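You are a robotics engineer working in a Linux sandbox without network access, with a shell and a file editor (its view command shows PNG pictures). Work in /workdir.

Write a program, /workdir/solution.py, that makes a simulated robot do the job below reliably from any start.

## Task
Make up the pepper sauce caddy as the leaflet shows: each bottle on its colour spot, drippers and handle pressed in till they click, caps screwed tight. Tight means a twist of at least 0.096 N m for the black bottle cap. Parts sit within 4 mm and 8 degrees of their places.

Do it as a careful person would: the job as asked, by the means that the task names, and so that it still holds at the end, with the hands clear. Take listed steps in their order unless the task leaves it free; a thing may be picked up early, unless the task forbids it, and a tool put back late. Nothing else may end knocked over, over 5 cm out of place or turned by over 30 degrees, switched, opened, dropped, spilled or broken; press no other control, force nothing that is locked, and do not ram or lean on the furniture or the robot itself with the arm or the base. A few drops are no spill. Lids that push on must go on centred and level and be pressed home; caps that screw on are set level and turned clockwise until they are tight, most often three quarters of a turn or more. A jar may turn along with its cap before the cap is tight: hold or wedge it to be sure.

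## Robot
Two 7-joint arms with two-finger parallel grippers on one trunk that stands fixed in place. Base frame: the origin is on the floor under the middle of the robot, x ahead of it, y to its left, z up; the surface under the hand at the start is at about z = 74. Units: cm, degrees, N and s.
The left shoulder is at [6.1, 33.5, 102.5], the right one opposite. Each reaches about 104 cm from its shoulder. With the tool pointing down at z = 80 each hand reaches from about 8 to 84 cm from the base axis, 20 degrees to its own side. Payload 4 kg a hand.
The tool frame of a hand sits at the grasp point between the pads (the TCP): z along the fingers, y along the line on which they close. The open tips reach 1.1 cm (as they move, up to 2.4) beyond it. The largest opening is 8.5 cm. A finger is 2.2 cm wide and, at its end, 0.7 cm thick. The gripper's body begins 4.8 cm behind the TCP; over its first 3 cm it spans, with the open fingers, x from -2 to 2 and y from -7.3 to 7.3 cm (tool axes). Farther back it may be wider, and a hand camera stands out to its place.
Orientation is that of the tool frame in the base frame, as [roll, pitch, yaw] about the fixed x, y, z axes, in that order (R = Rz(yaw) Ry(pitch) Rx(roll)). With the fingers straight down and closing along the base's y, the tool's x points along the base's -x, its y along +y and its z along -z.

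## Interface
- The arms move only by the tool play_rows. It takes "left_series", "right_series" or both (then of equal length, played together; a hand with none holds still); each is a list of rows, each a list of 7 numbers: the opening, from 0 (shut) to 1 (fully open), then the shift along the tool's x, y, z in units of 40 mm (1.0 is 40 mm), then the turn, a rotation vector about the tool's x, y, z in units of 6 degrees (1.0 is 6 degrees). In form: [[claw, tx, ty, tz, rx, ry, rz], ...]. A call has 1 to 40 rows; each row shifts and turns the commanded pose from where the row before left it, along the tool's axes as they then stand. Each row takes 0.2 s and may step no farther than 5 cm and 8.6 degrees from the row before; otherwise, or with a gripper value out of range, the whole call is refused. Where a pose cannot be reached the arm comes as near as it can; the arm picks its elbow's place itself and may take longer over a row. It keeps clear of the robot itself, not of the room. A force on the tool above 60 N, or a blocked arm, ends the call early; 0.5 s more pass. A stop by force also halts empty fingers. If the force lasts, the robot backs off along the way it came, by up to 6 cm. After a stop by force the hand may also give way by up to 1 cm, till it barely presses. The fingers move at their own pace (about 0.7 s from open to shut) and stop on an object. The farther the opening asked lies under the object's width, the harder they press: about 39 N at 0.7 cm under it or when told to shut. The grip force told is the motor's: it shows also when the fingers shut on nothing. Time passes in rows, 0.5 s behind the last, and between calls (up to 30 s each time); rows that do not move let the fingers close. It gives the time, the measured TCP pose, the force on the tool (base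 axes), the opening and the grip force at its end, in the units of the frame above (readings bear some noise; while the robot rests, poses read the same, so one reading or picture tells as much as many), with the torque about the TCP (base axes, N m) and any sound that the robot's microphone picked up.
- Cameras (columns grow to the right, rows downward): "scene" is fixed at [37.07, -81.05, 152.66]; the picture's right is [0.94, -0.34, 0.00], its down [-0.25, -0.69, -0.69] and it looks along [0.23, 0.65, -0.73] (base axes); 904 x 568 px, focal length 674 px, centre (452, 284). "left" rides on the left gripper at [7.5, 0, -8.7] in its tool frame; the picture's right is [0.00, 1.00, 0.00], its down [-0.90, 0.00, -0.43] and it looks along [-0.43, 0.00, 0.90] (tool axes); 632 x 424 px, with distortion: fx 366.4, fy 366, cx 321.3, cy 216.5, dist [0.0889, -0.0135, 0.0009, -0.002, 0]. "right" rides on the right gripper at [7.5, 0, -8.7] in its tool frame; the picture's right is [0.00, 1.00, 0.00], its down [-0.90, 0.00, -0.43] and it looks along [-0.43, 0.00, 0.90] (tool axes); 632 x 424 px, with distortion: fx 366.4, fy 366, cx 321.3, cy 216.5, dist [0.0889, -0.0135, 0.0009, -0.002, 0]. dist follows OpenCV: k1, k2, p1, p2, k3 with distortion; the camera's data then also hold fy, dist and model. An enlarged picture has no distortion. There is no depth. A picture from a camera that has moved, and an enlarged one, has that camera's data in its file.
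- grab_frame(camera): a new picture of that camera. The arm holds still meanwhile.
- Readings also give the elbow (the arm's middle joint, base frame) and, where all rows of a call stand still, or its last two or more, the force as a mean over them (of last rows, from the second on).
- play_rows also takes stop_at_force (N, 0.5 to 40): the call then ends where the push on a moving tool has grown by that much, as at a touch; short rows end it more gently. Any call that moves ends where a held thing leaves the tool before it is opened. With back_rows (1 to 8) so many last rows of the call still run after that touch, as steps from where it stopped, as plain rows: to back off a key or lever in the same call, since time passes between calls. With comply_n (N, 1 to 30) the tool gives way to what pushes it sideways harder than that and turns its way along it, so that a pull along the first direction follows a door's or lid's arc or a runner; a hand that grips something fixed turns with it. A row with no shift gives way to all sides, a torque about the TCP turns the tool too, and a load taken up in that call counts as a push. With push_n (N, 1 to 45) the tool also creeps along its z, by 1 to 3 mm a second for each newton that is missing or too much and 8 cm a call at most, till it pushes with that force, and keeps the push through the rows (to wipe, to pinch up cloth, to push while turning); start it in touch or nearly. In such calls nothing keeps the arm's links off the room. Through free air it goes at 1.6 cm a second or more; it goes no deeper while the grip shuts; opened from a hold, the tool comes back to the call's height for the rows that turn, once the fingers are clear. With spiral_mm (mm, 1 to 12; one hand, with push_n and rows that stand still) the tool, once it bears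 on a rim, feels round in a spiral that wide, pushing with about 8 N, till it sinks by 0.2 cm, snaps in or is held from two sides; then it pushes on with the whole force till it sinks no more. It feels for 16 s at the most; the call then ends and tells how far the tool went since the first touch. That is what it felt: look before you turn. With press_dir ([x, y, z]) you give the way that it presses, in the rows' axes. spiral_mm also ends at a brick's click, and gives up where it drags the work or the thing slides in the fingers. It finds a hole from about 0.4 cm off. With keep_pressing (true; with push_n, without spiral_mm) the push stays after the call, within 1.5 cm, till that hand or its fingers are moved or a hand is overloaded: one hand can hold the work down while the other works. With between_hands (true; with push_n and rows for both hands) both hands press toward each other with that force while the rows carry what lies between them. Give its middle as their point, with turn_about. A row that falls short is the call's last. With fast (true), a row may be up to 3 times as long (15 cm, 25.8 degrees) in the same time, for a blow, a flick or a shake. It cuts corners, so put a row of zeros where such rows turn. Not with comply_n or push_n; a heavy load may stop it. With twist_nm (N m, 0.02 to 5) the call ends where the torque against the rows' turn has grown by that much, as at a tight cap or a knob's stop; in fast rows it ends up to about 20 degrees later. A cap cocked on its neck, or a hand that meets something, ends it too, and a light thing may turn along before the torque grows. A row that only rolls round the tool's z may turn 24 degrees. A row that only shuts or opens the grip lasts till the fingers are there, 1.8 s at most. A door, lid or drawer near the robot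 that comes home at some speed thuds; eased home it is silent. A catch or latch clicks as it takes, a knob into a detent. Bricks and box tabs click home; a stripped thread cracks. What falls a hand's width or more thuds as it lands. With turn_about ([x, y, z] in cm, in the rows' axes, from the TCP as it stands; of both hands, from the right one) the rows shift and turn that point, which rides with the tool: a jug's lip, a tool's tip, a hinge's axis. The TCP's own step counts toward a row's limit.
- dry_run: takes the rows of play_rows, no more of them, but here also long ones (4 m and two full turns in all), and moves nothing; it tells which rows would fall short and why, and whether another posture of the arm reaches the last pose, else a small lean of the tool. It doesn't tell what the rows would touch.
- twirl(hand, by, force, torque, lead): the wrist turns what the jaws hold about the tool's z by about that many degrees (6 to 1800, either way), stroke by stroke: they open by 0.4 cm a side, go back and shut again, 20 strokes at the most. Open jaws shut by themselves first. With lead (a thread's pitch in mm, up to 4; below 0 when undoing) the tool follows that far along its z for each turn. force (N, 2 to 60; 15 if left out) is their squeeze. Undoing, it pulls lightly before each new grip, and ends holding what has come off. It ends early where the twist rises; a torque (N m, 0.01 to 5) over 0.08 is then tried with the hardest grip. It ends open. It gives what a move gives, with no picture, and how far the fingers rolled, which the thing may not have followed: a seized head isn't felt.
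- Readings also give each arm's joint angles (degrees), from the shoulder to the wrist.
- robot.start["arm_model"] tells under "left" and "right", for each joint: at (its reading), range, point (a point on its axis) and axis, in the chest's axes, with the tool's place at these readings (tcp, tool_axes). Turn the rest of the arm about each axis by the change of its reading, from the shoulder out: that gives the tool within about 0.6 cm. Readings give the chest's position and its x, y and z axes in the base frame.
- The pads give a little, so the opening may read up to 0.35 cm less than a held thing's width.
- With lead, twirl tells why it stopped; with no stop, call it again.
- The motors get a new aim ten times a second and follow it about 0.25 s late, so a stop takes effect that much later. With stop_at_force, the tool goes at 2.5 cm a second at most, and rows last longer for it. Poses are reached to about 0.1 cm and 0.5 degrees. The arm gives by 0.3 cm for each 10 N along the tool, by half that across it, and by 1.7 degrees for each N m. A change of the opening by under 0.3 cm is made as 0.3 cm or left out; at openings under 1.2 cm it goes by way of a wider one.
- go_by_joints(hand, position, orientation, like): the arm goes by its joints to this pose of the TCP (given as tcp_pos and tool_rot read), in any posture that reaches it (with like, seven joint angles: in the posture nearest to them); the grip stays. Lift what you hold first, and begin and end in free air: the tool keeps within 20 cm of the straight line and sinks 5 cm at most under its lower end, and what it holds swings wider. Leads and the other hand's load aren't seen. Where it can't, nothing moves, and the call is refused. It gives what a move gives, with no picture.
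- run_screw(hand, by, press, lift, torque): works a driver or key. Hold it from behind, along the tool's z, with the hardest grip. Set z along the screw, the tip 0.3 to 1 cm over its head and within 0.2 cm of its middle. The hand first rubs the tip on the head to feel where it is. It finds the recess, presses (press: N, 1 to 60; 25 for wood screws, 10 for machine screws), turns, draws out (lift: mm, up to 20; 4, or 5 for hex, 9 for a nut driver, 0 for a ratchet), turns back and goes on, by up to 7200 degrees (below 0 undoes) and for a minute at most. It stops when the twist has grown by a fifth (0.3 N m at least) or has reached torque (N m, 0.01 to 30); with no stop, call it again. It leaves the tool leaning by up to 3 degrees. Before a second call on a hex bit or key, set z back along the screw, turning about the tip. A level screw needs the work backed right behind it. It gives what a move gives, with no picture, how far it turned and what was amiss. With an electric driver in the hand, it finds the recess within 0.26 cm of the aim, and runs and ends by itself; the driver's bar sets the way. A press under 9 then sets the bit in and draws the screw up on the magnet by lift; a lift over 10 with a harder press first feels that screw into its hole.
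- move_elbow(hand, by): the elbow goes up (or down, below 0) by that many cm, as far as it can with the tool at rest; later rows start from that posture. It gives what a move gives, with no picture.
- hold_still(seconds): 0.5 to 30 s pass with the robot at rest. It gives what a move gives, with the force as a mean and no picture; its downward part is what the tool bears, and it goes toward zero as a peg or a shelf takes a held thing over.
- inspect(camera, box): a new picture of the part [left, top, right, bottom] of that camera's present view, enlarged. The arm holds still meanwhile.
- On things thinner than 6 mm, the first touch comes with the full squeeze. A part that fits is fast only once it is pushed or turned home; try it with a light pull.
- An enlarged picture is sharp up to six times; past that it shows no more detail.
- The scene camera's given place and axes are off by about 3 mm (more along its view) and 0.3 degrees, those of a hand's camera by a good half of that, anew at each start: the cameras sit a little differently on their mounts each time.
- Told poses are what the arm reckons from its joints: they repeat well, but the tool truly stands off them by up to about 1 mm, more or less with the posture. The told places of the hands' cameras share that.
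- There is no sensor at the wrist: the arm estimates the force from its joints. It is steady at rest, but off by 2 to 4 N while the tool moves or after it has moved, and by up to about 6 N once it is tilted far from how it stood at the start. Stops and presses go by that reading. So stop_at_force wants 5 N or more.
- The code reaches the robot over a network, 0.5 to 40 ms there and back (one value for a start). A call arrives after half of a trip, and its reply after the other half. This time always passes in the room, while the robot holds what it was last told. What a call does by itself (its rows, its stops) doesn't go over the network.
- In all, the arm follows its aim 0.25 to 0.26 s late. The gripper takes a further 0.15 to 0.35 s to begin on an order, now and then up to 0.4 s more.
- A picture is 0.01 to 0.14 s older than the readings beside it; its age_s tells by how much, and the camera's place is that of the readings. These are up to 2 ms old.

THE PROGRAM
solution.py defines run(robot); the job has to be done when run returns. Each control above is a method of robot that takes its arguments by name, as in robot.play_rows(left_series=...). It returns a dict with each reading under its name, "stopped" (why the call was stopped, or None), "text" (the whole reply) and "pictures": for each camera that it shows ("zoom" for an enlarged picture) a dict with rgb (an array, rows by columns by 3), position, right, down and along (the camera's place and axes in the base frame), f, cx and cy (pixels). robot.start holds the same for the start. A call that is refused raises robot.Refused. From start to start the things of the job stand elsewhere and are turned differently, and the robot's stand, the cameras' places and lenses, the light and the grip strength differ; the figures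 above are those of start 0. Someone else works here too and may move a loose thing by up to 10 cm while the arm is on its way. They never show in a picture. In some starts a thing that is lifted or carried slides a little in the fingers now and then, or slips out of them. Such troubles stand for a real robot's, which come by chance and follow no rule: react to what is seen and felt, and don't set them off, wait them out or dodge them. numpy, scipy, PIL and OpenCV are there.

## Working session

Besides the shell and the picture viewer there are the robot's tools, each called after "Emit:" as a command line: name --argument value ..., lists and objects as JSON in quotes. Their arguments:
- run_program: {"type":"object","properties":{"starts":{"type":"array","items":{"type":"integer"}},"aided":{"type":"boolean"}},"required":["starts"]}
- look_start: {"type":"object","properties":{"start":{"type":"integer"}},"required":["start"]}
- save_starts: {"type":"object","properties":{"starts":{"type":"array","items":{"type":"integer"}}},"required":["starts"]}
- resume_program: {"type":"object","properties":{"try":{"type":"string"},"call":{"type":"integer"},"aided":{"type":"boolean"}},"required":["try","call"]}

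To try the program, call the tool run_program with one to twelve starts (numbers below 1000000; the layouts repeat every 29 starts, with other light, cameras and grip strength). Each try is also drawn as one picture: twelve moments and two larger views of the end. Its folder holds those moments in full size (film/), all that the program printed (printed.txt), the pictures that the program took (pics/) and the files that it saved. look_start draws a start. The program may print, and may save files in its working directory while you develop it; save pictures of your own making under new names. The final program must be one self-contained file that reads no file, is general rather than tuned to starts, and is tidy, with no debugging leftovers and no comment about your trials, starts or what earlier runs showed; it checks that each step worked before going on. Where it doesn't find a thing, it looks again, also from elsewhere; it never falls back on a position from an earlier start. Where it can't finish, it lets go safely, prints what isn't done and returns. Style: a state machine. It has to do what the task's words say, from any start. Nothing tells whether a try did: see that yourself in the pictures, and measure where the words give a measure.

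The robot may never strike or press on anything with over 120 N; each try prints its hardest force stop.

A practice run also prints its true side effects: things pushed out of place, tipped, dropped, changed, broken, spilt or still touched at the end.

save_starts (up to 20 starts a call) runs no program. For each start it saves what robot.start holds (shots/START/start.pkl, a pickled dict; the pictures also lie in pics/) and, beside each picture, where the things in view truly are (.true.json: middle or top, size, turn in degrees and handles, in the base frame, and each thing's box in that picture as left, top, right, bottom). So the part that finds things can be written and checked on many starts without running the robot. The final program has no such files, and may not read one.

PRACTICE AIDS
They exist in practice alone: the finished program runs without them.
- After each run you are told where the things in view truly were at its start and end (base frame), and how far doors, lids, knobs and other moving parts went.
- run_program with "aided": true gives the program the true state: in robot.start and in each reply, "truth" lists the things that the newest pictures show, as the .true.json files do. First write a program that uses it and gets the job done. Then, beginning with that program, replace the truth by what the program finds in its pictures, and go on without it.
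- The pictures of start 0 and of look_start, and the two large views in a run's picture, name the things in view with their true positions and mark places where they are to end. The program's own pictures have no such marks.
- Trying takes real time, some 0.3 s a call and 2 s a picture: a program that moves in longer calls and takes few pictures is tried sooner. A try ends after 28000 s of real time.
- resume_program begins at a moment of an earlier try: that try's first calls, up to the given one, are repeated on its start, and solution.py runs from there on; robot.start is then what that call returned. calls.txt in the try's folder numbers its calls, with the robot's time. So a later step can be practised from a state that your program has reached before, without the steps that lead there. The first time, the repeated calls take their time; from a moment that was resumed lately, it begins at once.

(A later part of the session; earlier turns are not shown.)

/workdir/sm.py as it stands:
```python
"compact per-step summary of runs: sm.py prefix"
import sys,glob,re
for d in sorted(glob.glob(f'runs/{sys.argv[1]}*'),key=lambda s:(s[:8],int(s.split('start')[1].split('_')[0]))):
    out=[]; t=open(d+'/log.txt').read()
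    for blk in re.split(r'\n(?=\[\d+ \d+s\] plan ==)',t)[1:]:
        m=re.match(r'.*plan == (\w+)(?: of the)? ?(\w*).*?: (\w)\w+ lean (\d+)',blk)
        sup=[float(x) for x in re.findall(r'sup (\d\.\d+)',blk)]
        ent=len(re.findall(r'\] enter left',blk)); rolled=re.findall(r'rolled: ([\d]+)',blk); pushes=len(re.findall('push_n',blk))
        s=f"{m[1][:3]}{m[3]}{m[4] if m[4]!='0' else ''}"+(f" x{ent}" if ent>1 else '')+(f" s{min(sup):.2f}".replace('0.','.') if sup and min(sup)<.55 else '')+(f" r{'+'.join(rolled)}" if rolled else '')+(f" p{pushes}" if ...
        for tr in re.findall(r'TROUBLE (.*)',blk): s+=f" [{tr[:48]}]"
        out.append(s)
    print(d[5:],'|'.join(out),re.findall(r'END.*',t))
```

Emit:
run_program --starts '[232,233,234,235,236,237,238,240,241,242,244,246]' --aided true

```text
start 232: the program ran to its end; ended at 973 s after 490 calls; force stops 0; side effects: none; picture: runs/028_start232/film.png
truly, at the start (base frame, cm): gift caddy middle [51.1, -21.5, 76.6], turned -168.0 degrees; long pale divider middle [73.3, 18.0, 76.6], turned -86.0 degrees; short dark divider middle [77.8, 18.3, 76.6], turned -86.0 degrees; red sauce bottle middle [52.6, 28.5, 79.6], turned -19.0 degrees; yellow sauce bottle middle [60.7, 28.6, 79.6], turned 17.0 degrees; green sauce bottle middle [58.2, 16.8, 79.6], turned -74.0 degrees; brown sauce bottle middle [63.6, -2.3, 79.6], turned 6.0 degrees; white dripper middle [79.2, -44.6, 75.0], turned 40.0 degrees; black bottle cap middle [74.2, -26.8, 75.6], turned 90.0 degrees; white dripper middle [65.8, -20.3, 75.0], turned -119.0 degrees; black bottle cap middle [58.2, -40.7, 75.6], turned 31.0 degrees; white dripper middle [76.8, -21.2, 75.0], turned -129.0 degrees; black bottle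 cap middle [58.8, -47.2, 75.6], turned -39.0 degrees; white dripper middle [59.1, -35.4, 75.0], turned -75.0 degrees; black bottle cap middle [71.0, -12.3, 75.6], turned 70.0 degrees; caddy handle middle [82.3, 18.6, 82.3], turned -86.0 degrees
truly, at the end (base frame, cm): gift caddy middle [42.9, -10.0, 76.6], turned 161.0 degrees; long pale divider middle [42.9, -10.0, 77.0], turned 161.0 degrees; short dark divider middle [42.9, -10.0, 77.0], turned -109.0 degrees; red sauce bottle middle [46.3, -8.3, 80.4], turned -110.0 degrees; yellow sauce bottle middle [41.3, -6.6, 80.4], turned -20.0 degrees; green sauce bottle middle [44.6, -13.5, 80.4], turned -110.0 degrees; brown sauce bottle middle [39.6, -11.7, 80.4], turned -20.0 degrees; black bottle cap middle [41.3, -6.6, 86.0], turned 116.0 degrees; black bottle cap middle [39.6, -11.7, 86.0], turned 28.0 degrees; black bottle cap middle [46.3, -8.3, 86.0], turned -4.0 degrees; black bottle cap middle [44.6, -13.5, 86.0], turned 70.0 degrees; caddy handle middle [42.9, -10.0, 82.8], turned 161.0 degrees; dripper rack middle [65.0, -37.0, 74.6], turned -90.0 degrees
Trouble: the fingers closed to 2.2 cm on the cap

start 233: the program ran to its end; ended at 909 s after 461 calls; force stops 0; side effects: none; picture: runs/028_start233/film.png
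truly, at the start (base frame, cm): gift caddy middle [53.3, -12.7, 76.6], turned 180.0 degrees; long pale divider middle [63.3, 13.5, 76.6], turned -89.0 degrees; short dark divider middle [67.8, 13.6, 76.6], turned -89.0 degrees; red sauce bottle middle [54.7, 35.0, 79.6], turned -77.0 degrees; yellow sauce bottle middle [80.3, 8.3, 79.6], turned -142.0 degrees; green sauce bottle middle [78.3, 0.8, 79.6], turned -85.0 degrees; brown sauce bottle middle [53.6, 5.6, 79.6], turned -116.0 degrees; white dripper middle [60.2, -52.0, 75.0], turned 72.0 degrees; black bottle cap middle [77.3, -18.3, 75.6], turned 11.0 degrees; white dripper middle [72.2, -17.0, 75.0], turned 42.0 degrees; black bottle cap middle [54.7, -27.3, 75.6], turned 143.0 degrees; white dripper middle [84.7, -42.4, 75.0], turned -61.0 degrees; black bottle cap middle [67.5, -3.0, 75.6], turned 103.0 degrees; white dripper middle [72.0, -51.5, 75.0], turned -124.0 degrees; black bottle cap middle [78.4, -27.6, 75.6], turned 154.0 degrees; caddy handle middle [72.3, 13.7, 82.3], turned -89.0 degrees
truly, at the end (base frame, cm): gift caddy middle [46.5, -6.1, 76.6], turned 154.0 degrees; long pale divider middle [46.5, -6.2, 77.0], turned -26.0 degrees; short dark divider middle [46.5, -6.1, 77.0], turned -116.0 degrees; red sauce bottle middle [50.0, -4.9, 80.4], turned -117.0 degrees; yellow sauce bottle middle [45.2, -2.6, 80.4], turned 62.0 degrees; green sauce bottle middle [47.9, -9.8, 80.4], turned 153.0 degrees; brown sauce bottle middle [43.0, -7.3, 80.4], turned -117.0 degrees; black bottle cap middle [45.2, -2.6, 86.0], turned 32.0 degrees; black bottle cap middle [42.9, -7.3, 86.0], turned 166.0 degrees; black bottle cap middle [47.9, -9.8, 86.0], turned 91.0 degrees; black bottle cap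 middle [50.0, -4.9, 86.0], turned -175.0 degrees; caddy handle middle [46.5, -6.1, 82.8], turned -26.0 degrees

start 234: the program ran to its end; ended at 924 s after 479 calls; force stops 0; side effects: none; picture: runs/028_start234/film.png
truly, at the start (base frame, cm): gift caddy middle [64.3, -8.7, 76.6], turned 179.0 degrees; long pale divider middle [63.3, 26.6, 76.6], turned -96.0 degrees; short dark divider middle [67.8, 26.2, 76.6], turned -96.0 degrees; red sauce bottle middle [69.5, 9.0, 79.6], turned -96.0 degrees; yellow sauce bottle middle [44.7, 8.3, 79.6], turned 136.0 degrees; green sauce bottle middle [54.7, 7.7, 79.6], turned 13.0 degrees; brown sauce bottle middle [55.7, 44.5, 79.6], turned -106.0 degrees; white dripper middle [69.9, 2.7, 75.0], turned 97.0 degrees; black bottle cap middle [58.3, -41.5, 75.6], turned -154.0 degrees; white dripper middle [38.4, -39.2, 75.0], turned 157.0 degrees; black bottle cap middle [52.6, 0.9, 75.6], turned -80.0 degrees; white dripper middle [77.0, -44.6, 75.0], turned 66.0 degrees; black bottle cap middle [54.0, -27.9, 75.6], turned -65.0 degrees; white dripper middle [51.9, -18.8, 75.0], turned -136.0 degrees; black bottle cap middle [46.5, -20.6, 75.6], turned 157.0 degrees; caddy handle middle [72.3, 25.7, 82.3], turned -96.0 degrees
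truly, at the end (base frame, cm): gift caddy middle [44.2, -6.7, 76.6], turned 140.0 degrees; long pale divider middle [44.1, -6.7, 77.0], turned -40.0 degrees; short dark divider middle [44.1, -6.6, 77.0], turned -130.0 degrees; red sauce bottle middle [47.9, -6.4, 80.4], turned -131.0 degrees; yellow sauce bottle middle [43.8, -2.9, 80.4], turned 138.0 degrees; green sauce bottle middle [44.5, -10.5, 80.4], turned -42.0 degrees; brown sauce bottle middle [40.5, -7.0, 80.4], turned -131.0 degrees; black bottle cap middle [47.9, -6.4, 86.0], turned -61.0 degrees; black bottle cap middle [44.5, -10.5, 86.0], turned -93.0 degrees; black bottle cap middle [40.5, -7.0, 86.0], turned -27.0 degrees; black bottle cap middle [43.8, -2.9, 86.0], turned -138.0 degrees; caddy handle middle [44.2, -6.7, 82.8], turned -40.0 degrees
Trouble: the short divider has swung in the fingers

start 235: the program ran to its end; ended at 900 s after 466 calls; force stops 0; side effects: none; picture: runs/028_start235/film.png
truly, at the start (base frame, cm): gift caddy middle [64.2, -2.0, 76.6], turned -115.0 degrees; long pale divider middle [56.7, 20.6, 76.6], turned -57.0 degrees; short dark divider middle [60.5, 23.0, 76.6], turned -57.0 degrees; red sauce bottle middle [39.9, 5.1, 79.6], turned 14.0 degrees; yellow sauce bottle middle [59.4, 44.5, 79.6], turned 40.0 degrees; green sauce bottle middle [52.2, -17.6, 79.6], turned 74.0 degrees; brown sauce bottle middle [31.2, 26.4, 79.6], turned -105.0 degrees; white dripper middle [59.9, -18.6, 75.0], turned 122.0 degrees; black bottle cap middle [46.2, -43.1, 75.6], turned 126.0 degrees; white dripper middle [51.5, -8.4, 75.0], turned -159.0 degrees; black bottle cap middle [72.2, -25.3, 75.6], turned -165.0 degrees; white dripper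 middle [73.5, -37.5, 75.0], turned 4.0 degrees; black bottle cap middle [74.3, -32.7, 75.6], turned -177.0 degrees; white dripper middle [74.6, -43.2, 75.0], turned -6.0 degrees; black bottle cap middle [58.5, -50.7, 75.6], turned 93.0 degrees; caddy handle middle [64.2, 25.5, 82.3], turned -57.0 degrees
truly, at the end (base frame, cm): gift caddy middle [54.0, 1.8, 76.6], turned 166.0 degrees; long pale divider middle [53.9, 1.7, 77.0], turned -14.0 degrees; short dark divider middle [53.9, 1.8, 77.0], turned -104.0 degrees; red sauce bottle middle [57.1, 3.8, 80.4], turned -16.0 degrees; yellow sauce bottle middle [51.9, 5.1, 80.4], turned -16.0 degrees; green sauce bottle middle [55.8, -1.4, 80.4], turned 74.0 degrees; brown sauce bottle middle [50.8, -0.2, 80.4], turned -105.0 degrees; black bottle cap middle [57.1, 3.8, 86.0], turned 163.0 degrees; black bottle cap middle [50.8, -0.2, 86.0], turned -152.0 degrees; black bottle cap middle [55.8, -1.4, 86.0], turned -146.0 degrees; black bottle cap middle [51.9, 5.1, 86.0], turned 137.0 degrees; caddy handle middle [54.0, 1.8, 82.8], turned -14.0 degrees

start 236: the program ran to its end; ended at 948 s after 483 calls; force stops 0; side effects: none; picture: runs/028_start236/film.png
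truly, at the start (base frame, cm): gift caddy middle [53.1, 1.9, 76.6], turned -87.0 degrees; long pale divider middle [73.1, 31.4, 76.6], turned -104.0 degrees; short dark divider middle [77.5, 30.3, 76.6], turned -104.0 degrees; red sauce bottle middle [72.9, 15.2, 79.6], turned 12.0 degrees; yellow sauce bottle middle [46.7, 43.5, 79.6], turned 72.0 degrees; green sauce bottle middle [42.6, 23.8, 79.6], turned 12.0 degrees; brown sauce bottle middle [47.8, 32.1, 79.6], turned -72.0 degrees; white dripper middle [70.2, -3.4, 75.0], turned 0.0 degrees; black bottle cap middle [44.2, -11.3, 75.6], turned -117.0 degrees; white dripper middle [73.7, 7.0, 75.0], turned 119.0 degrees; black bottle cap middle [54.2, -11.5, 75.6], turned -21.0 degrees; white dripper middle [59.2, -11.6, 75.0], turned 27.0 degrees; black bottle cap middle [62.9, 6.2, 75.6], turned -107.0 degrees; white dripper middle [75.8, -3.4, 75.0], turned 121.0 degrees; black bottle cap middle [55.8, -33.5, 75.6], turned 36.0 degrees; caddy handle middle [81.8, 29.2, 82.3], turned -104.0 degrees
truly, at the end (base frame, cm): gift caddy middle [52.8, 0.9, 76.6], turned -108.0 degrees; long pale divider middle [52.8, 0.9, 77.0], turned 72.0 degrees; short dark divider middle [52.7, 0.8, 77.0], turned -18.0 degrees; red sauce bottle middle [51.0, 4.2, 80.4], turned -19.0 degrees; yellow sauce bottle middle [49.5, -0.8, 80.4], turned -19.0 degrees; green sauce bottle middle [56.1, 2.7, 80.4], turned -19.0 degrees; brown sauce bottle middle [54.5, -2.4, 80.4], turned -108.0 degrees; white dripper middle [56.1, 2.7, 86.2], turned -2.0 degrees; black bottle cap middle [56.1, 2.7, 86.0], turned -120.0 degrees; white dripper middle [49.5, -0.8, 86.2], turned 83.0 degrees; black bottle cap middle [54.5, -2.4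, 86.0], turned 7.0 degrees; white dripper middle [54.5, -2.4, 86.2], turned 10.0 degrees; black bottle cap middle [49.5, -0.8, 86.0], turned -141.0 degrees; white dripper middle [51.0, 4.2, 86.2], turned 58.0 degrees; black bottle cap middle [51.0, 4.2, 86.0], turned 64.0 degrees; caddy handle middle [52.8, 0.9, 82.8], turned -108.0 degrees
Trouble: the dripper is not where it was

start 237: the program ran to its end; ended at 997 s after 496 calls; force stops 0; side effects: none; picture: runs/028_start237/film.png
truly, at the start (base frame, cm): gift caddy middle [73.4, -7.3, 76.6], turned -178.0 degrees; long pale divider middle [74.9, 23.2, 76.6], turned -78.0 degrees; short dark divider middle [79.3, 24.1, 76.6], turned -78.0 degrees; red sauce bottle middle [66.7, 8.4, 79.6], turned -124.0 degrees; yellow sauce bottle middle [60.5, 25.6, 79.6], turned -34.0 degrees; green sauce bottle middle [60.3, -1.5, 79.6], turned 13.0 degrees; brown sauce bottle middle [50.0, 6.2, 79.6], turned 170.0 degrees; white dripper middle [53.7, -5.7, 75.0], turned 89.0 degrees; black bottle cap middle [55.9, -26.8, 75.6], turned 10.0 degrees; white dripper middle [63.9, -18.4, 75.0], turned -59.0 degrees; black bottle cap middle [44.5, -38.6, 75.6], turned 124.0 degrees; white dripper middle [50.6, -35.4, 75.0], turned 14.0 degrees; black bottle cap middle [69.0, -18.1, 75.6], turned 138.0 degrees; white dripper middle [75.1, -31.3, 75.0], turned 58.0 degrees; black bottle cap middle [78.1, -45.0, 75.6], turned -32.0 degrees; caddy handle middle [83.7, 25.0, 82.3], turned -78.0 degrees
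truly, at the end (base frame, cm): gift caddy middle [42.1, -5.9, 76.6], turned -81.0 degrees; long pale divider middle [42.2, -5.9, 77.0], turned 99.0 degrees; short dark divider middle [42.1, -6.0, 77.0], turned -171.0 degrees; red sauce bottle middle [39.0, -3.9, 80.4], turned -171.0 degrees; yellow sauce bottle middle [40.0, -9.0, 80.4], turned -82.0 degrees; green sauce bottle middle [44.3, -3.0, 80.4], turned 9.0 degrees; brown sauce bottle middle [45.1, -8.0, 80.4], turned -171.0 degrees; white dripper middle [45.1, -8.0, 86.2], turned 69.0 degrees; black bottle cap middle [45.1, -8.0, 86.0], turned 4.0 degrees; white dripper middle [44.3, -3.0, 86.2], turned -51.0 degrees; black bottle cap middle [40.0, -9.0, 86.0], turned 175.0 degrees; black bottle cap middle [44.3, -3.0, 86.0], turned 131.0 degrees; black bottle cap middle [39.0, -3.9, 86.0], turned -37.0 degrees; caddy handle middle [42.1, -5.9, 82.8], turned -80.0 degrees
Trouble: the fingers closed to 0.2 cm on the caddy

start 238: the program ran to its end; ended at 915 s after 447 calls; force stops 0; side effects: none; picture: runs/028_start238/film.png
truly, at the start (base frame, cm): gift caddy middle [52.5, -10.8, 76.6], turned -177.0 degrees; long pale divider middle [64.5, 27.6, 76.6], turned -118.0 degrees; short dark divider middle [68.4, 25.5, 76.6], turned -118.0 degrees; red sauce bottle middle [50.4, 17.6, 79.6], turned 7.0 degrees; yellow sauce bottle middle [65.4, 3.2, 79.6], turned -70.0 degrees; green sauce bottle middle [87.2, 16.9, 79.6], turned -128.0 degrees; brown sauce bottle middle [51.7, 25.1, 79.6], turned 102.0 degrees; white dripper middle [76.7, -9.9, 75.0], turned 86.0 degrees; black bottle cap middle [56.5, -37.7, 75.6], turned 14.0 degrees; white dripper middle [59.1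, -20.5, 75.0], turned 21.0 degrees; black bottle cap middle [60.0, -45.5, 75.6], turned -100.0 degrees; white dripper middle [74.3, -4.9, 75.0], turned 91.0 degrees; black bottle cap middle [66.1, -9.4, 75.6], turned -92.0 degrees; white dripper middle [56.2, -31.2, 75.0], turned -71.0 degrees; black bottle cap middle [43.3, -42.9, 75.6], turned -43.0 degrees; caddy handle middle [72.4, 23.4, 82.3], turned -118.0 degrees
truly, at the end (base frame, cm): gift caddy middle [46.3, -5.5, 76.6], turned 149.0 degrees; long pale divider middle [46.3, -5.6, 77.0], turned 149.0 degrees; short dark divider middle [46.3, -5.5, 77.0], turned 59.0 degrees; red sauce bottle middle [49.9, -4.6, 80.4], turned -33.0 degrees; yellow sauce bottle middle [45.4, -1.9, 80.4], turned -122.0 degrees; green sauce bottle middle [47.2, -9.3, 80.4], turned -122.0 degrees; brown sauce bottle middle [42.7, -6.4, 80.4], turned 58.0 degrees; black bottle cap middle [47.2, -9.3, 86.0], turned 28.0 degrees; black bottle cap middle [45.4, -1.9, 86.0], turned -41.0 degrees; black bottle cap middle [42.7, -6.4, 86.0], turned -108.0 degrees; black bottle cap middle [49.9, -4.6, 86.0], turned -32.0 degrees; caddy handle middle [46.3, -5.5, 82.8], turned 149.0 degrees

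start 240: the program ran to its end; ended at 928 s after 467 calls; force stops 0; side effects: none; picture: runs/028_start240/film.png
truly, at the start (base frame, cm): gift caddy middle [65.7, -4.6, 76.6], turned -42.0 degrees; long pale divider middle [67.1, 22.1, 76.6], turned -86.0 degrees; short dark divider middle [71.6, 22.4, 76.6], turned -86.0 degrees; red sauce bottle middle [55.7, 37.2, 79.6], turned 97.0 degrees; yellow sauce bottle middle [41.7, 24.5, 79.6], turned 87.0 degrees; green sauce bottle middle [49.5, 6.8, 79.6], turned 161.0 degrees; brown sauce bottle middle [44.1, -2.8, 79.6], turned -78.0 degrees; white dripper middle [43.7, -43.1, 75.0], turned 115.0 degrees; black bottle cap middle [41.3, -22.0, 75.6], turned -106.0 degrees; white dripper middle [66.9, -18.7, 75.0], turned 165.0 degrees; black bottle cap middle [49.5, -9.8, 75.6], turned 176.0 degrees; white dripper middle [65.9, -32.8, 75.0], turned -136.0 degrees; black bottle cap middle [70.1, -37.6, 75.6], turned 94.0 degrees; white dripper middle [73.4, -20.1, 75.0], turned 67.0 degrees; black bottle cap middle [57.3, -18.8, 75.6], turned 87.0 degrees; caddy handle middle [76.1, 22.8, 82.3], turned -86.0 degrees
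truly, at the end (base frame, cm): gift caddy middle [36.3, 12.4, 76.6], turned -38.0 degrees; long pale divider middle [36.3, 12.4, 77.0], turned -38.0 degrees; short dark divider middle [36.3, 12.4, 77.0], turned -128.0 degrees; red sauce bottle middle [32.5, 12.0, 80.4], turned 51.0 degrees; yellow sauce bottle middle [36.8, 8.7, 80.4], turned 50.0 degrees; green sauce bottle middle [35.8, 16.1, 80.4], turned 140.0 degrees; brown sauce bottle middle [39.9, 12.8, 80.4], turned -40.0 degrees; black bottle cap middle [32.5, 12.0, 86.0], turned -87.0 degrees; black bottle cap middle [39.9, 12.8, 86.0], turned -164.0 degrees; black bottle cap middle [36.8, 8.7, 86.0], turned 174.0 degrees; black bottle cap middle [35.8, 16.1, 86.0], turned 124.0 degrees; caddy handle middle [36.3, 12.4, 82.8], turned -38.0 degrees

start 241: the program ran to its end; ended at 946 s after 471 calls; force stops 0; side effects: none; picture: runs/028_start241/film.png
truly, at the start (base frame, cm): gift caddy middle [46.1, 17.2, 76.6], turned 79.0 degrees; long pale divider middle [63.3, 12.0, 76.6], turned -53.0 degrees; short dark divider middle [66.9, 14.8, 76.6], turned -53.0 degrees; red sauce bottle middle [55.4, 31.0, 79.6], turned 159.0 degrees; yellow sauce bottle middle [82.9, 20.4, 79.6], turned -153.0 degrees; green sauce bottle middle [83.6, 3.6, 79.6], turned -72.0 degrees; brown sauce bottle middle [44.9, 44.2, 79.6], turned 101.0 degrees; white dripper middle [76.0, -8.5, 75.0], turned -74.0 degrees; black bottle cap middle [73.1, -14.9, 75.6], turned -92.0 degrees; white dripper middle [68.4, -3.7, 75.0], turned -45.0 degrees; black bottle cap middle [79.8, -16.3, 75.6], turned 99.0 degrees; white dripper middle [75.6, -29.6, 75.0], turned 33.0 degrees; black bottle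 cap middle [57.9, -38.8, 75.6], turned 4.0 degrees; white dripper middle [70.1, -42.2, 75.0], turned 163.0 degrees; black bottle cap middle [56.5, -8.9, 75.6], turned 35.0 degrees; caddy handle middle [70.4, 17.5, 82.3], turned -53.0 degrees
truly, at the end (base frame, cm): gift caddy middle [42.1, 9.8, 76.6], turned 36.0 degrees; long pale divider middle [42.1, 9.8, 77.0], turned -144.0 degrees; short dark divider middle [42.2, 9.8, 77.0], turned -54.0 degrees; red sauce bottle middle [41.7, 6.1, 80.4], turned 125.0 degrees; yellow sauce bottle middle [45.8, 9.2, 80.4], turned -145.0 degrees; green sauce bottle middle [38.4, 10.3, 80.4], turned -55.0 degrees; brown sauce bottle middle [42.7, 13.4, 80.4], turned 37.0 degrees; white dripper middle [38.4, 10.3, 86.2], turned -60.0 degrees; black bottle cap middle [45.8, 9.2, 86.0], turned -54.0 degrees; white dripper middle [42.7, 13.4, 86.2], turned -52.0 degrees; black bottle cap middle [41.7, 6.1, 86.0], turned 164.0 degrees; white dripper middle [41.7, 6.1, 86.2], turned 52.0 degrees; black bottle cap middle [38.4, 10.3, 86.0], turned 38.0 degrees; black bottle cap middle [42.7, 13.4, 86.0], turned 43.0 degrees; caddy handle middle [42.1, 9.8, 82.8], turned 36.0 degrees
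Trouble: the yellow bottle slipped out of the fingers

start 242: the program ran to its end; ended at 894 s after 444 calls; force stops 0; side effects: none; picture: runs/028_start242/film.png
truly, at the start (base frame, cm): gift caddy middle [44.9, 9.4, 76.6], turned -57.0 degrees; long pale divider middle [73.8, 21.2, 76.6], turned -92.0 degrees; short dark divider middle [78.3, 21.0, 76.6], turned -92.0 degrees; red sauce bottle middle [75.9, 36.4, 79.6], turned 165.0 degrees; yellow sauce bottle middle [53.1, 44.0, 79.6], turned 138.0 degrees; green sauce bottle middle [38.9, 41.4, 79.6], turned -163.0 degrees; brown sauce bottle middle [61.2, 29.8, 79.6], turned -1.0 degrees; white dripper middle [51.8, -28.7, 75.0], turned -180.0 degrees; black bottle cap middle [51.4, -20.4, 75.6], turned 37.0 degrees; white dripper middle [72.1, -26.9, 75.0], turned -2.0 degrees; black bottle cap middle [46.0, -6.9, 75.6], turned -77.0 degrees; white dripper middle [67.3, 13.9, 75.0], turned 137.0 degrees; black bottle cap middle [41.2, -13.0, 75.6], turned 64.0 degrees; white dripper middle [59.1, -3.8, 75.0], turned -120.0 degrees; black bottle cap middle [69.9, -19.4, 75.6], turned 79.0 degrees; caddy handle middle [82.8, 20.9, 82.3], turned -92.0 degrees
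truly, at the end (base frame, cm): gift caddy middle [44.6, 9.3, 76.6], turned -65.0 degrees; long pale divider middle [44.7, 9.3, 77.0], turned 115.0 degrees; short dark divider middle [44.7, 9.2, 77.0], turned -155.0 degrees; red sauce bottle middle [41.1, 10.5, 80.4], turned 113.0 degrees; yellow sauce bottle middle [43.3, 5.8, 80.4], turned 114.0 degrees; green sauce bottle middle [45.9, 12.8, 80.4], turned 113.0 degrees; brown sauce bottle middle [48.2, 8.0, 80.4], turned -65.0 degrees; black bottle cap middle [45.9, 12.8, 86.0], turned 58.0 degrees; black bottle cap middle [48.2, 8.0, 86.0], turned -82.0 degrees; white dripper middle [45.9, 12.8, 86.2], turned 115.0 degrees; black bottle cap middle [41.1, 10.5, 86.0], turned 85.0 degrees; black bottle cap middle [43.3, 5.8, 86.0], turned 102.0 degrees; caddy handle middle [44.6, 9.3, 82.8], turned -65.0 degrees

start 244: the program ran to its end; ended at 1016 s after 504 calls; force stops 0; side effects: none; picture: runs/028_start244/film.png
truly, at the start (base frame, cm): gift caddy middle [48.6, -7.2, 76.6], turned -132.0 degrees; long pale divider middle [60.6, 17.9, 76.6], turned -94.0 degrees; short dark divider middle [65.1, 17.7, 76.6], turned -94.0 degrees; red sauce bottle middle [80.3, 23.2, 79.6], turned -151.0 degrees; yellow sauce bottle middle [38.9, 40.7, 79.6], turned 104.0 degrees; green sauce bottle middle [70.0, 35.2, 79.6], turned -7.0 degrees; brown sauce bottle middle [56.5, 41.9, 79.6], turned 34.0 degrees; white dripper middle [52.6, 6.9, 75.0], turned -6.0 degrees; black bottle cap middle [52.2, -51.5, 75.6], turned 162.0 degrees; white dripper middle [54.3, -28.9, 75.0], turned -4.0 degrees; black bottle cap middle [68.2, -10.2, 75.6], turned -172.0 degrees; white dripper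 middle [71.4, -19.8, 75.0], turned 169.0 degrees; black bottle cap middle [70.2, -42.2, 75.6], turned 39.0 degrees; white dripper middle [69.2, -15.0, 75.0], turned -70.0 degrees; black bottle cap middle [44.5, -23.2, 75.6], turned -95.0 degrees; caddy handle middle [69.6, 17.4, 82.3], turned -94.0 degrees
truly, at the end (base frame, cm): gift caddy middle [48.5, -7.2, 76.6], turned -146.0 degrees; long pale divider middle [48.5, -7.3, 77.0], turned -146.0 degrees; short dark divider middle [48.4, -7.2, 77.0], turned -56.0 degrees; red sauce bottle middle [49.2, -3.6, 80.4], turned 123.0 degrees; yellow sauce bottle middle [44.8, -6.6, 80.4], turned 33.0 degrees; green sauce bottle middle [52.1, -7.9, 80.4], turned -56.0 degrees; brown sauce bottle middle [47.8, -10.9, 80.4], turned -56.0 degrees; black bottle cap middle [49.2, -3.6, 86.0], turned -151.0 degrees; black bottle cap middle [47.8, -10.9, 86.0], turned -168.0 degrees; black bottle cap middle [52.1, -7.9, 86.0], turned 60.0 degrees; black bottle cap middle [44.8, -6.6, 86.0], turned -62.0 degrees; caddy handle middle [48.5, -7.2, 82.8], turned -146.0 degrees
Trouble: the short divider has swung in the fingers
Trouble: the red bottle slipped out of the fingers
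Trouble: the fingers closed to 2.2 cm on the cap

start 246: the program ran to its end; ended at 942 s after 476 calls; force stops 0; side effects: none; picture: runs/028_start246/film.png
truly, at the start (base frame, cm): gift caddy middle [43.2, 5.7, 76.6], turned 9.0 degrees; long pale divider middle [55.9, 26.5, 76.6], turned -78.0 degrees; short dark divider middle [60.3, 27.5, 76.6], turned -78.0 degrees; red sauce bottle middle [41.9, 39.4, 79.6], turned -22.0 degrees; yellow sauce bottle middle [79.0, 38.6, 79.6], turned 129.0 degrees; green sauce bottle middle [43.7, 25.4, 79.6], turned -172.0 degrees; brown sauce bottle middle [45.2, 49.5, 79.6], turned -156.0 degrees; white dripper middle [75.1, -6.9, 75.0], turned -38.0 degrees; black bottle cap middle [58.1, 3.6, 75.6], turned 101.0 degrees; white dripper middle [56.9, -9.5, 75.0], turned 20.0 degrees; black bottle cap middle [65.0, -35.7, 75.6], turned 0.0 degrees; white dripper middle [65.1, -24.4, 75.0], turned -153.0 degrees; black bottle cap middle [39.7, -8.8, 75.6], turned -31.0 degrees; white dripper middle [54.3, -29.8, 75.0], turned 72.0 degrees; black bottle cap middle [48.7, -10.4, 75.6], turned 20.0 degrees; caddy handle middle [64.7, 28.4, 82.3], turned -78.0 degrees
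truly, at the end (base frame, cm): gift caddy middle [43.1, 5.7, 76.6], turned -2.0 degrees; long pale divider middle [43.1, 5.8, 77.0], turned 178.0 degrees; short dark divider middle [43.2, 5.7, 77.0], turned -92.0 degrees; red sauce bottle middle [40.3, 3.1, 80.4], turned -94.0 degrees; yellow sauce bottle middle [45.6, 3.0, 80.4], turned -2.0 degrees; green sauce bottle middle [40.6, 8.5, 80.4], turned 177.0 degrees; brown sauce bottle middle [45.8, 8.3, 80.4], turned 178.0 degrees; black bottle cap middle [45.8, 8.3, 86.0], turned 101.0 degrees; black bottle cap middle [40.3, 3.1, 86.0], turned 42.0 degrees; black bottle cap middle [45.6, 3.0, 86.0], turned -34.0 degrees; black bottle cap middle [40.6, 8.5, 86.0], turned 30.0 degrees; caddy handle middle [43.1, 5.7, 82.8], turned -2.0 degrees
Trouble: the fingers closed to 1.2 cm on the dripper
```

```bash
cd /workdir; python3 sm.py 028; for s in 232 237 246 244; do echo == $s; grep -n -B4 -A7 "TROUBLE" runs/028_start$s/log.txt | cut -c1-230; done
```

```text
028_start232 cadl|lonl x2|shol s.54|brol12|grel|yell|redl|drir|drir|drir10|drir10|capr r697|capr r700|capr [the fingers closed to 2.2 cm on the cap ]|capr r706|capr r686|hanl20 p3 ['END real 2096 left 0']
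028_start233 cadl|lonl x2|shol10|brol|grel24|yell24|redl|drir|drir|drir|drir20|capr r694|capr r700|capr10 r702|capr10 r692|hanl20 p3 ['END real 2018 left 0']
028_start234 cadl|lonl|shol10 [the short divider has swung in the fingers ]|shol|brol|grel|yell|redl12|dril10|dril10|drir10|drir10|capr r702|capr r692|capr r672|capr r682|hanl20 x2 p3 ['END real 2030 left 0']
028_start235 cadl|lonl|shol|brol12|grel12|yell|redl|dril|dril10|drir|drir10|capr r698|capr r712|capr r699|capr r711|hanl20 p3 ['END real 1988 left 0']
028_start236 lonl|shol x2|brol|grel|yell|redl12|dril10|dril10 s.09 [the dripper is not where it was ]|dril10|dril10|dril20|capl r673|capl r692|capl r682|capr x3 s.24 r705|hanl20 s.22 p3 ['END real 2188 left 0']
028_start237 cadl15 [the fingers closed to 0.2 cm on the caddy ]|cadr15|lonl10|shol|brol|grel|yell|redl|dril|drir|drir|drir10|capr r707|capr r710|capr x2 r706|capr10 r694|hanl20 p3 ['END real 2192 left 0']
028_start238 cadl|lonl|shol10|brol|grel24|yell|redl|drir|drir|drir10|drir10|capr r693|capr r690|capr r702|capr r705|hanl20 s.51 p3 ['END real 2035 left 0']
028_start240 cadr|lonl10 x2|shol10 s.54|brol s.50|grel|yell|redl|drir|drir|drir|drir10|capr r690|capr r694|capr r713|capl x2 r692|hanl20 p3 ['END real 2012 left 0']
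028_start241 cadl|lonl|shol|brol|grel24|yell24 [the yellow bottle slipped out of the fingers ]|yell24|redl|dril10|drir10|drir|drir10|capr r703|capr r708|capr r713|capr10 r691|hanl20 p3 ['END real 2056 left 0']
028_start242 lonl|shol|brol|grel|yell|redl12|dril|dril|drir|drir|capr r696|capr r699|capr r703|capr r699|hanl20 p3 ['END real 2048 left 0']
028_start244 lonl|shor10 [the short divider has swung in the fingers ]|shor|brol|grel|yell|redl12 [the red bottle slipped out of the fingers ]|redl12|dril|drir|drir|drir|capr r701|capr r672|capr r672|capr [the fingers closed to 2.2 cm on the cap ]|capr r707|hanl20 p3 ['END real 2307 left 0']
028_start246 lonl x2|shol10 s.52|brol|grel|yell12|redl|dril|drir|drir|drir10 [the fingers closed to 1.2 cm on the dripper ]|drir20|capr r695|capr r689|capr r701|capr r693|hanl20 x2 p3 ['END real 2148 left 0']
== 232
135-[350 634s]    #59 see cap sup 0.74 [-0.21  0.01  0.03  0.06  0.08 -0.  ] true black bot d[ 0.19 -0.1  -0.01] yaw-26 tilt0
136-[351 634s]    #60 see caddy sup 0.64 [ 0.36  0.45  0.   -0.    0.   -9.74] true gift cadd d[ 0.12 -0.14  0.02] yaw0 tilt0
137-[351 634s] plan == cap of the yellow bottle: right lean 0 at [ 58.75 -47.2 ]
138-[354 640s]    #61 see cap sup 0.84 [-0.12  0.17 -0.03  0.    0.    0.  ] true black bot d[ 0.16 -0.18  0.03] yaw-39 tilt0
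139:[357 645s] TROUBLE the fingers closed to 2.2 cm on the cap 
140-[371 669s]     locate 0.33 0.35 0.35 0.35 0.35 0.35 0.33 0.35 0.35 0.35 0.35 0.34 0.34 0.35 0.35 0.34 0.34 0.35 0.35 0.35 0.35
141-[371 669s] search found cap at [ 63.25 -53.9   75.52] up [0. 0. 1.] true black bot d[ 0.05 -0.1   0.08] tilt0
142-[371 669s] plan == cap of the yellow bottle: right lean 0 at [ 74.04 -26.71]
143-[374 682s]    #62 see cap sup 0.79 [ 0.07  0.13 -0.    0.    0.    0.  ] true black bot d[ 0.1  -0.22  0.  ] yaw-0 tilt0
144-[379 690s] take w 2.95 g 31.0 F [-1.2  0.6 -0.4]
145-[382 694s]    #63 load cap sup 0.88 [-0.1   0.04  0.07  0.06 -0.62 -0.  ] true black bot d[ 0.13 -0.15  0.01] yaw0 tilt0
146-[383 694s]    #64 see dripper sup 0.70 [ 0.07 -0.07 -0.01 -0.    0.    0.  ] true white dri d[ 0.1  -0.11  0.04] yaw-34 tilt0
== 237
1-[26 41s] survey 
2-[26 41s] plan == caddy brought nearer: left lean 15 at [73.53 -7.31] -> [44. -8. 74.] up [0. 0. 1.] lean 15
3-[29 66s]    #0 see caddy sup 0.80 [ 0.19  1.08  0.08 -0.    0.    0.33] true gift cadd d[ 0.12  1.62 -0.08] yaw0 tilt0
4:[32 72s] TROUBLE the fingers closed to 0.2 cm on the caddy 
5-[48 102s] search found caddy at [74.13 -2.3  76.6 ] up [0. 0. 1.] true gift cadd d[-0.03  0.1   0.  ] tilt0
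6-[48 102s] plan == caddy brought nearer: right lean 15 at [74.13 -2.3 ] -> [42. -6. 74.] up [0. 0. 1.] lean 15
7-[51 110s]    #1 see caddy sup 0.87 [ 0.2   0.09  0.07  0.    0.   -0.05] true gift cadd d[-0.22 -0.01 -0.07] yaw-0 tilt0
8-[55 116s] take w 0.99 g 31.5 F [ 1.3  1.8 -1. ]
9-[58 123s]    #2 load caddy sup 0.83 [-0.19  0.11 -0.06 -0.2  -0.01  0.13] true gift cadd d[-0.12 -0.19 -0.23] yaw0 tilt1
10-[61 128s]      play_rows {'stop_at_force': 9} off [ 0.03 -0.04  1.21] F [-0.9  1.6  2.4] T [-0.39 -0.23  0.21] w 0.99 | stopped in row 16 (right hand): the force on the tool changed by as much as was asked; the commanded pose n
11-[61 128s] set_down left [ 0.02  0.01  0.15  0.13 -0.19  0.2 ] misses 0
== 246
90-[236 366s] press left [ 0.08  0.03 -0.18 -0.03 -0.18  0.14] misses 0
91-[239 369s]    #41 see dripper sup 0.70 [ 0.01  0.01  0.01  0.06 -0.01 -0.  ] true white dri d[-0.04  0.03  0.01] yaw-21 tilt0
92-[239 369s] plan == dripper of the red bottle: right lean 10 at [75.06 -6.96]
93-[243 374s]    #42 see dripper sup 0.82 [ 0.07  0.06 -0.02 -0.    0.    0.  ] true white dri d[-0.02 -0.01  0.02] yaw-38 tilt0
94:[247 380s] TROUBLE the fingers closed to 1.2 cm on the dripper 
95-[261 401s]     locate 0.35 0.36 0.36 0.36 0.36 0.36 0.36 0.36 0.36 0.36 0.36 0.36 0.36 0.36 0.36 0.36 0.36 0.36 0.40 0.36 0.36
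96-[261 401s] search found dripper at [ 82.04 -11.26  75.  ] up [0. 0. 1.] true white dri d[-0.04  0.06  0.  ] tilt0
97-[261 401s] plan == dripper of the red bottle: right lean 20 at [ 82.04 -11.26]
98-[264 411s]    #43 see dripper sup 0.90 [ 0.05  0.04 -0.01 -0.    0.    0.  ] true white dri d[-0.09  0.02  0.01] yaw-39 tilt0
99-[268 418s] take w 2.08 g 22.1 F [ 1.6 -0.3 -1.2]
100-[271 423s]    #44 load dripper sup 0.83 [-0.15  0.04  0.    0.11  0.13  0.  ] true white dri d[-0.03  0.03 -0.04] yaw-39 tilt0
101-[272 423s]    #45 see red bottle sup 0.80 [ 0.1  -0.    0.    0.    0.    0.25] true red sauce d[ 0.04 -0.05 -0.03] yaw-0 tilt0
== 244
11-[48 87s] plan == short divider: right lean 10 at [64.96 17.59]
12-[53 102s]    #5 see short divider sup 0.62 [ 0.13  0.21 -0.2   0.33  0.    0.24] true short dar d[0.04 0.25 0.2 ] yaw-0 tilt0
13-[57 112s] take w 0.8 g 32.3 F [-1.1 -0.8 -2.1]
14-[60 117s]    #6 load short divider sup 0.57 [ -1.24   0.21   1.42   0.12 -19.47  -0.09] true short dar d[ 0.57 -0.18 -2.24] yaw1 tilt23
15:[60 117s] TROUBLE the short divider has swung in the fingers 
16-[64 125s]    #7 load short divider sup 0.94 [-0.7  -0.15  0.05  0.01 -6.12  0.  ] true short dar d[-0.07  0.41 -0.5 ] yaw0 tilt5
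17-[67 132s]      play_rows {'stop_at_force': 9} off [-0.03 -0.02  0.98] F [-0.9 -0.3  2.7] T [-0.41  0.32  0.05] w 0.8 | stopped in row 19 (right hand): the force on the tool changed by as much as was asked; the commanded pose no
18-[67 132s] set_down left [-0.08 -0.01  0.01  0.08  0.11 -0.1 ] misses 0
19-[70 134s]    #8 see short divider sup 0.87 [-0.07 -0.07 -0.13  0.15 -0.09 -0.3 ] true short dar d[-0.03  0.13  0.13] yaw0 tilt0
20-[70 134s] plan == short divider: right lean 0 at [51. 21.]
21-[73 137s]    #9 see short divider sup 0.88 [-0.06 -0.05 -0.05 -0.    0.   -0.11] true short dar d[-0.05  0.14  0.05] yaw0 tilt0
22-[77 144s] take w 0.8 g 32.0 F [ 0.5 -0.2 -1.2]
--
55-[161 275s]    #27 see yellow bottle sup 0.77 [ 0.04  0.04 -0.04  0.1   0.07  0.3 ] true yellow sa d[0.22 0.04 0.08] yaw-0 tilt0
56-[161 275s] plan == red bottle: left lean 12 at [80.11 23.11]
57-[166 280s]    #28 see red bottle sup 0.74 [-0.   -0.03  0.02 -0.   -0.   -1.61] true red sauce d[ 0.18  0.12 -0.02] yaw2 tilt0
58-[170 288s]      play_rows {} off [0.01 0.03 0.11] F [-2.8 -3.   0.9] T [ 0.48 -0.24  0.01] w 1.2 | stopped in row 6 (left hand): the held thing left the tool; the commanded pose is now the measured one | 
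59:[170 288s] TROUBLE the red bottle slipped out of the fingers 
60-[184 311s]     locate 0.26 0.27 0.26 0.28 0.27 0.26 0.27 0.27 0.28 0.28 0.27 0.27 0.28 0.28 0.22 0.15 0.14 0.28 0.10 0.23 0.28
61-[184 311s] search found red bottle at [80.06 23.3  79.6 ] up [0. 0. 1.] true red sauce d[0.04 0.1  0.  ] tilt0
62-[184 311s] plan == red bottle: left lean 12 at [80.06 23.3 ]
63-[187 337s]    #29 see red bottle sup 0.71 [-0.07 -0.11  0.15 -0.   -0.    0.59] true red sauce d[ 0.06  0.23 -0.15] yaw2 tilt0
64-[192 345s] take w 2.2 g 31.8 F [-1.4  0.1 -1.6]
65-[195 351s]    #30 load red bottle sup 0.74 [-0.17 -0.07  0.18  1.72 -0.19 -1.38] true red sauce d[-0.01 -0.1   0.03] yaw-0 tilt1
66-[196 351s]    #31 see caddy sup 0.81 [-0.05 -0.01 -0.02  0.    0.   -0.05] true gift cadd d[0.22 0.14 0.06] yaw0 tilt0
--
149-[397 798s]    #62 see cap sup 0.73 [ 0.35  0.03  0.02  0.06 -0.13  0.  ] true black bot d[ 0.05 -0.01  0.06] yaw-9 tilt0
150-[398 798s]    #63 see caddy sup 0.84 [-0.09 -0.25  0.02  0.   -0.   -2.73] true gift cadd d[ 0.07 -0.03  0.07] yaw0 tilt0
151-[398 798s] plan == cap of the red bottle: right lean 0 at [ 52.18 -51.46]
152-[401 804s]    #64 see cap sup 0.85 [-0.26  0.21  0.    0.   -0.   -0.  ] true black bot d[-1.23  2.55 -0.  ] yaw-18 tilt0
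153:[405 810s] TROUBLE the fingers closed to 2.2 cm on the cap 
154-[419 836s]     locate 0.36 0.37 0.38 0.38 0.38 0.38 0.38 0.37 0.38 0.38 0.38 0.38 0.37 0.38 0.38 0.37 0.38 0.38 0.38 0.38 0.38
155-[419 836s] search found cap at [ 47.98 -43.43  75.52] up [0. 0. 1.] true black bot d[0.02 0.13 0.08] tilt0
156-[419 836s] plan == cap of the red bottle: right lean 0 at [ 47.98 -43.43]
157-[422 846s]    #65 see cap sup 0.71 [-0.09 -0.14 -0.06 -0.    0.    0.  ] true black bot d[0.11 0.27 0.06] yaw-18 tilt0
158-[426 853s] take w 2.88 g 24.8 F [-0.3 -0.2 -1.1]
159-[429 858s]    #66 load cap sup 0.72 [-0.13  0.09 -0.04  0.13 -0.2  -0.  ] true black bot d[-0.03  0.28  0.06] yaw-17 tilt0
160-[430 858s]    #67 see dripper sup 0.79 [-0.11 -0.07  0.01  0.   -0.    0.  ] true white dri d[-0.04  0.2   0.05] yaw-11 tilt0
```

```bash
cd /workdir; awk '/plan == cap/{c++} c>=3' runs/028_start236/log.txt | cut -c1-240
```

```text
[340 626s] plan == cap of the yellow bottle: left lean 0 at [63.04  6.27]
[343 631s]    #57 see cap sup 0.81 [ 0.   -0.02  0.04  0.   -0.   -0.  ] true black bot d[-0.14 -0.04 -0.04] yaw-17 tilt0
[347 638s] take w 2.88 g 27.8 F [-1.2 -0.2  0. ]
[350 641s]    #58 load cap sup 0.81 [-0.08  0.02  0.06 -0.37 -0.2   0.  ] true black bot d[-0.1  -0.06  0.04] yaw-16 tilt0
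[351 641s]    #59 see dripper sup 0.75 [ 0.04 -0.02 -0.02 -0.    0.    0.  ] true white dri d[-0.12  0.03  0.  ] yaw27 tilt0
[355 647s] enter left [-0.01  0.02  1.62  0.3  -0.16 -0.02] misses 0
[356 651s]      play_rows {'stop_at_force': 9} off [0.04 0.03 0.95] F [-2.4  0.1  1.2] T [0.18 0.05 0.05] w 2.88 | stopped in row 19 (left hand): the force on the tool changed by as much as was asked; the commanded pose now lies on the row'
[356 651s] lower left [ 0.02  0.05  0.58  0.3  -0.16 -0.12] misses 0
[359 713s]      twirl {'by': 900, 'force': 20, 'torque': 0.06, 'lead': 2.5} off [-0.17  0.09 -0.7 ] F [-1.4  0.6  0.2] T [ 0.03  0.11 -0.02] w 4.35 | the twist at the wrist rose to the torque asked for | fingers rolled: 682.0 / strokes: 6 /
[359 713s] before caddy -90.0 bottle-caddy -5.0 cap-bottle -111.0
[366 722s] tighten caddy -95.0 bottle-caddy -2.0 cap-bottle -121.0 z 86.0 tz [-0.01, -0.04, -0.06, 0.19, 0.51, 0.3, -0.14]
[369 724s]    #60 see cap sup 0.73 [-0.07  0.04 -0.12 -0.    0.01  0.  ] true black bot d[-0.07 -0.02  0.12] yaw-24 tilt0
[370 724s]    #61 see caddy sup 0.74 [-0.31 -0.12 -0.    0.   -0.   -5.61] true gift cadd d[-0.01  0.02 -0.  ] yaw0 tilt0
[370 724s] plan == cap of the red bottle: right lean 0 at [ 55.9  -33.62]
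[377 746s]    #62 see cap sup 0.62 [0.03 0.18 0.   0.   0.   0.  ] true black bot d[-0.13 -0.06 -0.  ] yaw36 tilt0
[381 755s] take w 2.93 g 33.6 F [0.2 1.2 0.2]
[385 760s]    #63 load cap sup 0.78 [-0.08  0.1  -0.04  0.17 -0.02  0.  ] true black bot d[-0.08 -0.03 -0.01] yaw36 tilt0
[386 760s]    #64 see dripper sup 0.78 [ 0.01  0.05  0.01 -0.    0.   -0.  ] true white dri d[-0.06 -0.08 -0.  ] yaw31 tilt0
[393 768s]      play_rows {'stop_at_force': 7} off [ 0.09 -0.01  0.76] F [-0.2  0.2  2.7] T [-0.08  0.21 -0.05] w 2.93 | stopped in row 9 (right hand): the force on the tool changed by as much as was asked; the commanded pose now lies on th
[393 768s] enter left [-0.01  0.07  2.41  0.29  0.07  0.19] misses 0
[395 769s]    #65 load cap sup 0.80 [-0.02 -0.02  0.02  0.06 -0.04 -0.  ] true black bot d[-0.07  0.01 -0.02] yaw36 tilt0
[396 769s]    #66 see dripper sup 0.77 [ 0.   -0.03 -0.   -0.    0.    0.  ] true white dri d[-0.03 -0.06 -0.  ] yaw31 tilt0
[403 777s]      play_rows {'stop_at_force': 7} off [-0.02  0.03  0.78] F [-0.5  0.4  3.9] T [-0.12  0.1  -0.05] w 2.93 | stopped in row 8 (right hand): the force on the tool changed by as much as was asked; the commanded pose now lies on th
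[403 777s] enter left [ 0.02  0.06  2.39 -0.05 -0.17  0.09] misses 1
[405 779s]    #67 load cap sup 0.79 [ 0.02  0.    0.01 -0.14  0.05 -0.  ] true black bot d[-0.12  0.    0.  ] yaw36 tilt0
[406 779s]    #68 see dripper sup 0.75 [ 0.    0.01 -0.   -0.    0.    0.  ] true white dri d[-0.04 -0.07  0.  ] yaw31 tilt0
[408 783s] enter left [ 0.02  0.06  1.58  0.   -0.02 -0.31] misses 2
[409 786s]      play_rows {'stop_at_force': 9} off [0.04 0.01 1.91] F [-0.5  0.1  2.2] T [-0.02  0.11 -0.05] w 2.93 | stopped in row 9 (right hand): the force on the tool changed by as much as was asked; the commanded pose now lies on the r
[409 786s] lower left [ 0.03  0.06  1.58  0.    0.08 -0.31] misses 2
[412 845s]      twirl {'by': 900, 'force': 20, 'torque': 0.06, 'lead': 2.5} off [ 0.05 -0.13 -0.52] F [0.5 1.9 1. ] T [-0.36  0.26 -0.02] w 4.4 | the twist at the wrist rose to the torque asked for | fingers rolled: 705.0 / strokes: 6 / sto
[412 845s] before caddy -95.0 bottle-caddy -5.0 cap-bottle 93.0
[422 858s] tighten caddy -108.0 bottle-caddy -1.0 cap-bottle 83.0 z 86.0 tz [-0.02, 0.04, 0.05, 0.01, 0.12, 0.44, 0.23, 0.14, 0.26, -0.18]
[425 861s]    #69 see cap sup 0.86 [-0.06 -0.33 -0.05 -0.04  0.08 -0.  ] true black bot d[-0.11  0.12  0.05] yaw23 tilt0
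[426 861s]    #70 see caddy sup 0.24 [ -0.7    0.7   -0.03  -0.    -0.   -13.  ] true gift cadd d[0.14 0.05 0.02] yaw0 tilt0
[426 861s] plan == handle: left lean 20 at [81.96 29.28]
[432 876s]    #71 see handle sup 0.79 [ 0.08  0.03 -0.03 -0.32 -0.    0.1 ] true caddy han d[0.03 0.   0.03] yaw0 tilt0
[436 884s] take w 1.76 g 26.0 F [-1.9 -0.4  0. ]
[443 891s]    #72 load handle sup 0.62 [ 0.06 -0.6  -0.03  2.46  0.03  0.04] true caddy han d[-0.35  0.07 -0.13] yaw0 tilt2
[444 891s]    #73 see caddy sup 0.22 [ 0.01 -0.21  0.    0.   -0.   -0.44] true gift cadd d[-0.82 -0.57 -0.  ] yaw-12 tilt0
[445 891s]    #74 see caddy sup 0.68 [ -0.72   0.48  -0.01  -0.     0.   -12.94] true gift cadd d[-0.07  0.09  0.01] yaw0 tilt0
[447 898s]    #75 load handle sup 0.73 [ 0.01 -0.02  0.06 -0.08  0.1  -0.04] true caddy han d[ 0.02  0.05 -0.04] yaw0 tilt0
[448 898s]    #76 see caddy sup 0.86 [ 0.01  0.01 -0.   -0.    0.    0.05] true gift cadd d[-0.06  0.08  0.01] yaw0 tilt0
[456 905s]    #77 load handle sup 0.72 [-0.01  0.08 -0.   -0.15  0.05 -0.03] true caddy han d[ 0.04 -0.   -0.11] yaw0 tilt0
[456 905s] enter left [-0.04 -0.12  1.71 -0.38 -0.07 -0.18] misses 0
[457 909s]      play_rows {'stop_at_force': 9} off [ 0.05 -0.02  0.49] F [-1.5  0.1  0.5] T [0.08 0.03 0.02] w 1.76 | stopped in row 15 (left hand): the force on the tool changed by as much as was asked; the commanded pose now lies on the r
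[457 909s] lower left [-0.03 -0.14  0.19 -0.38 -0.07 -0.08] misses 0
[462 916s]      play_rows {'stop_at_force': 8} off [ 0.07 -0.01  0.53] F [-1.4 -0.3  1.9] T [ 0.29 -0.01 -0.22] w 0.0 | stopped in row 8 (left hand): the force on the tool changed by as much as was asked; the commanded pose now lies on the 
[463 918s]      play_rows {'push_n': 40.0, 'keep_pressing': True} off [-0.04  0.02 -0.16] F [-9.5  6.6 39.3] T [ 0.61  0.14 -0.22] w 0.0 | None | heard: snap
[468 924s]      play_rows {'stop_at_force': 8} off [-0.05 -0.01  0.41] F [-1.7  0.2  1.6] T [ 0.24 -0.15 -0.07] w 0.0 | stopped in row 8 (left hand): the force on the tool changed by as much as was asked; the commanded pose now lies on the 
[469 926s]      play_rows {'push_n': 40.0, 'keep_pressing': True} off [ 0.07 -0.04 -0.05] F [-11.6   8.3  39.7] T [ 0.24  0.33 -0.18] w 0.0 | None | 
[475 935s]      play_rows {'push_n': 40.0, 'keep_pressing': True} off [-0.04 -0.04  0.39] F [-10.2   8.2  39.9] T [ 0.67 -0.06 -0.19] w 0.0 | None | 
[481 939s]    #78 see handle sup 0.78 [ 0.06 -0.   -0.02 -0.32 -0.14 -0.09] true long pale d[0.06 0.04 0.03] yaw0 tilt0
[483 948s] finish 
[483 948s] END real 2188 left 0
```

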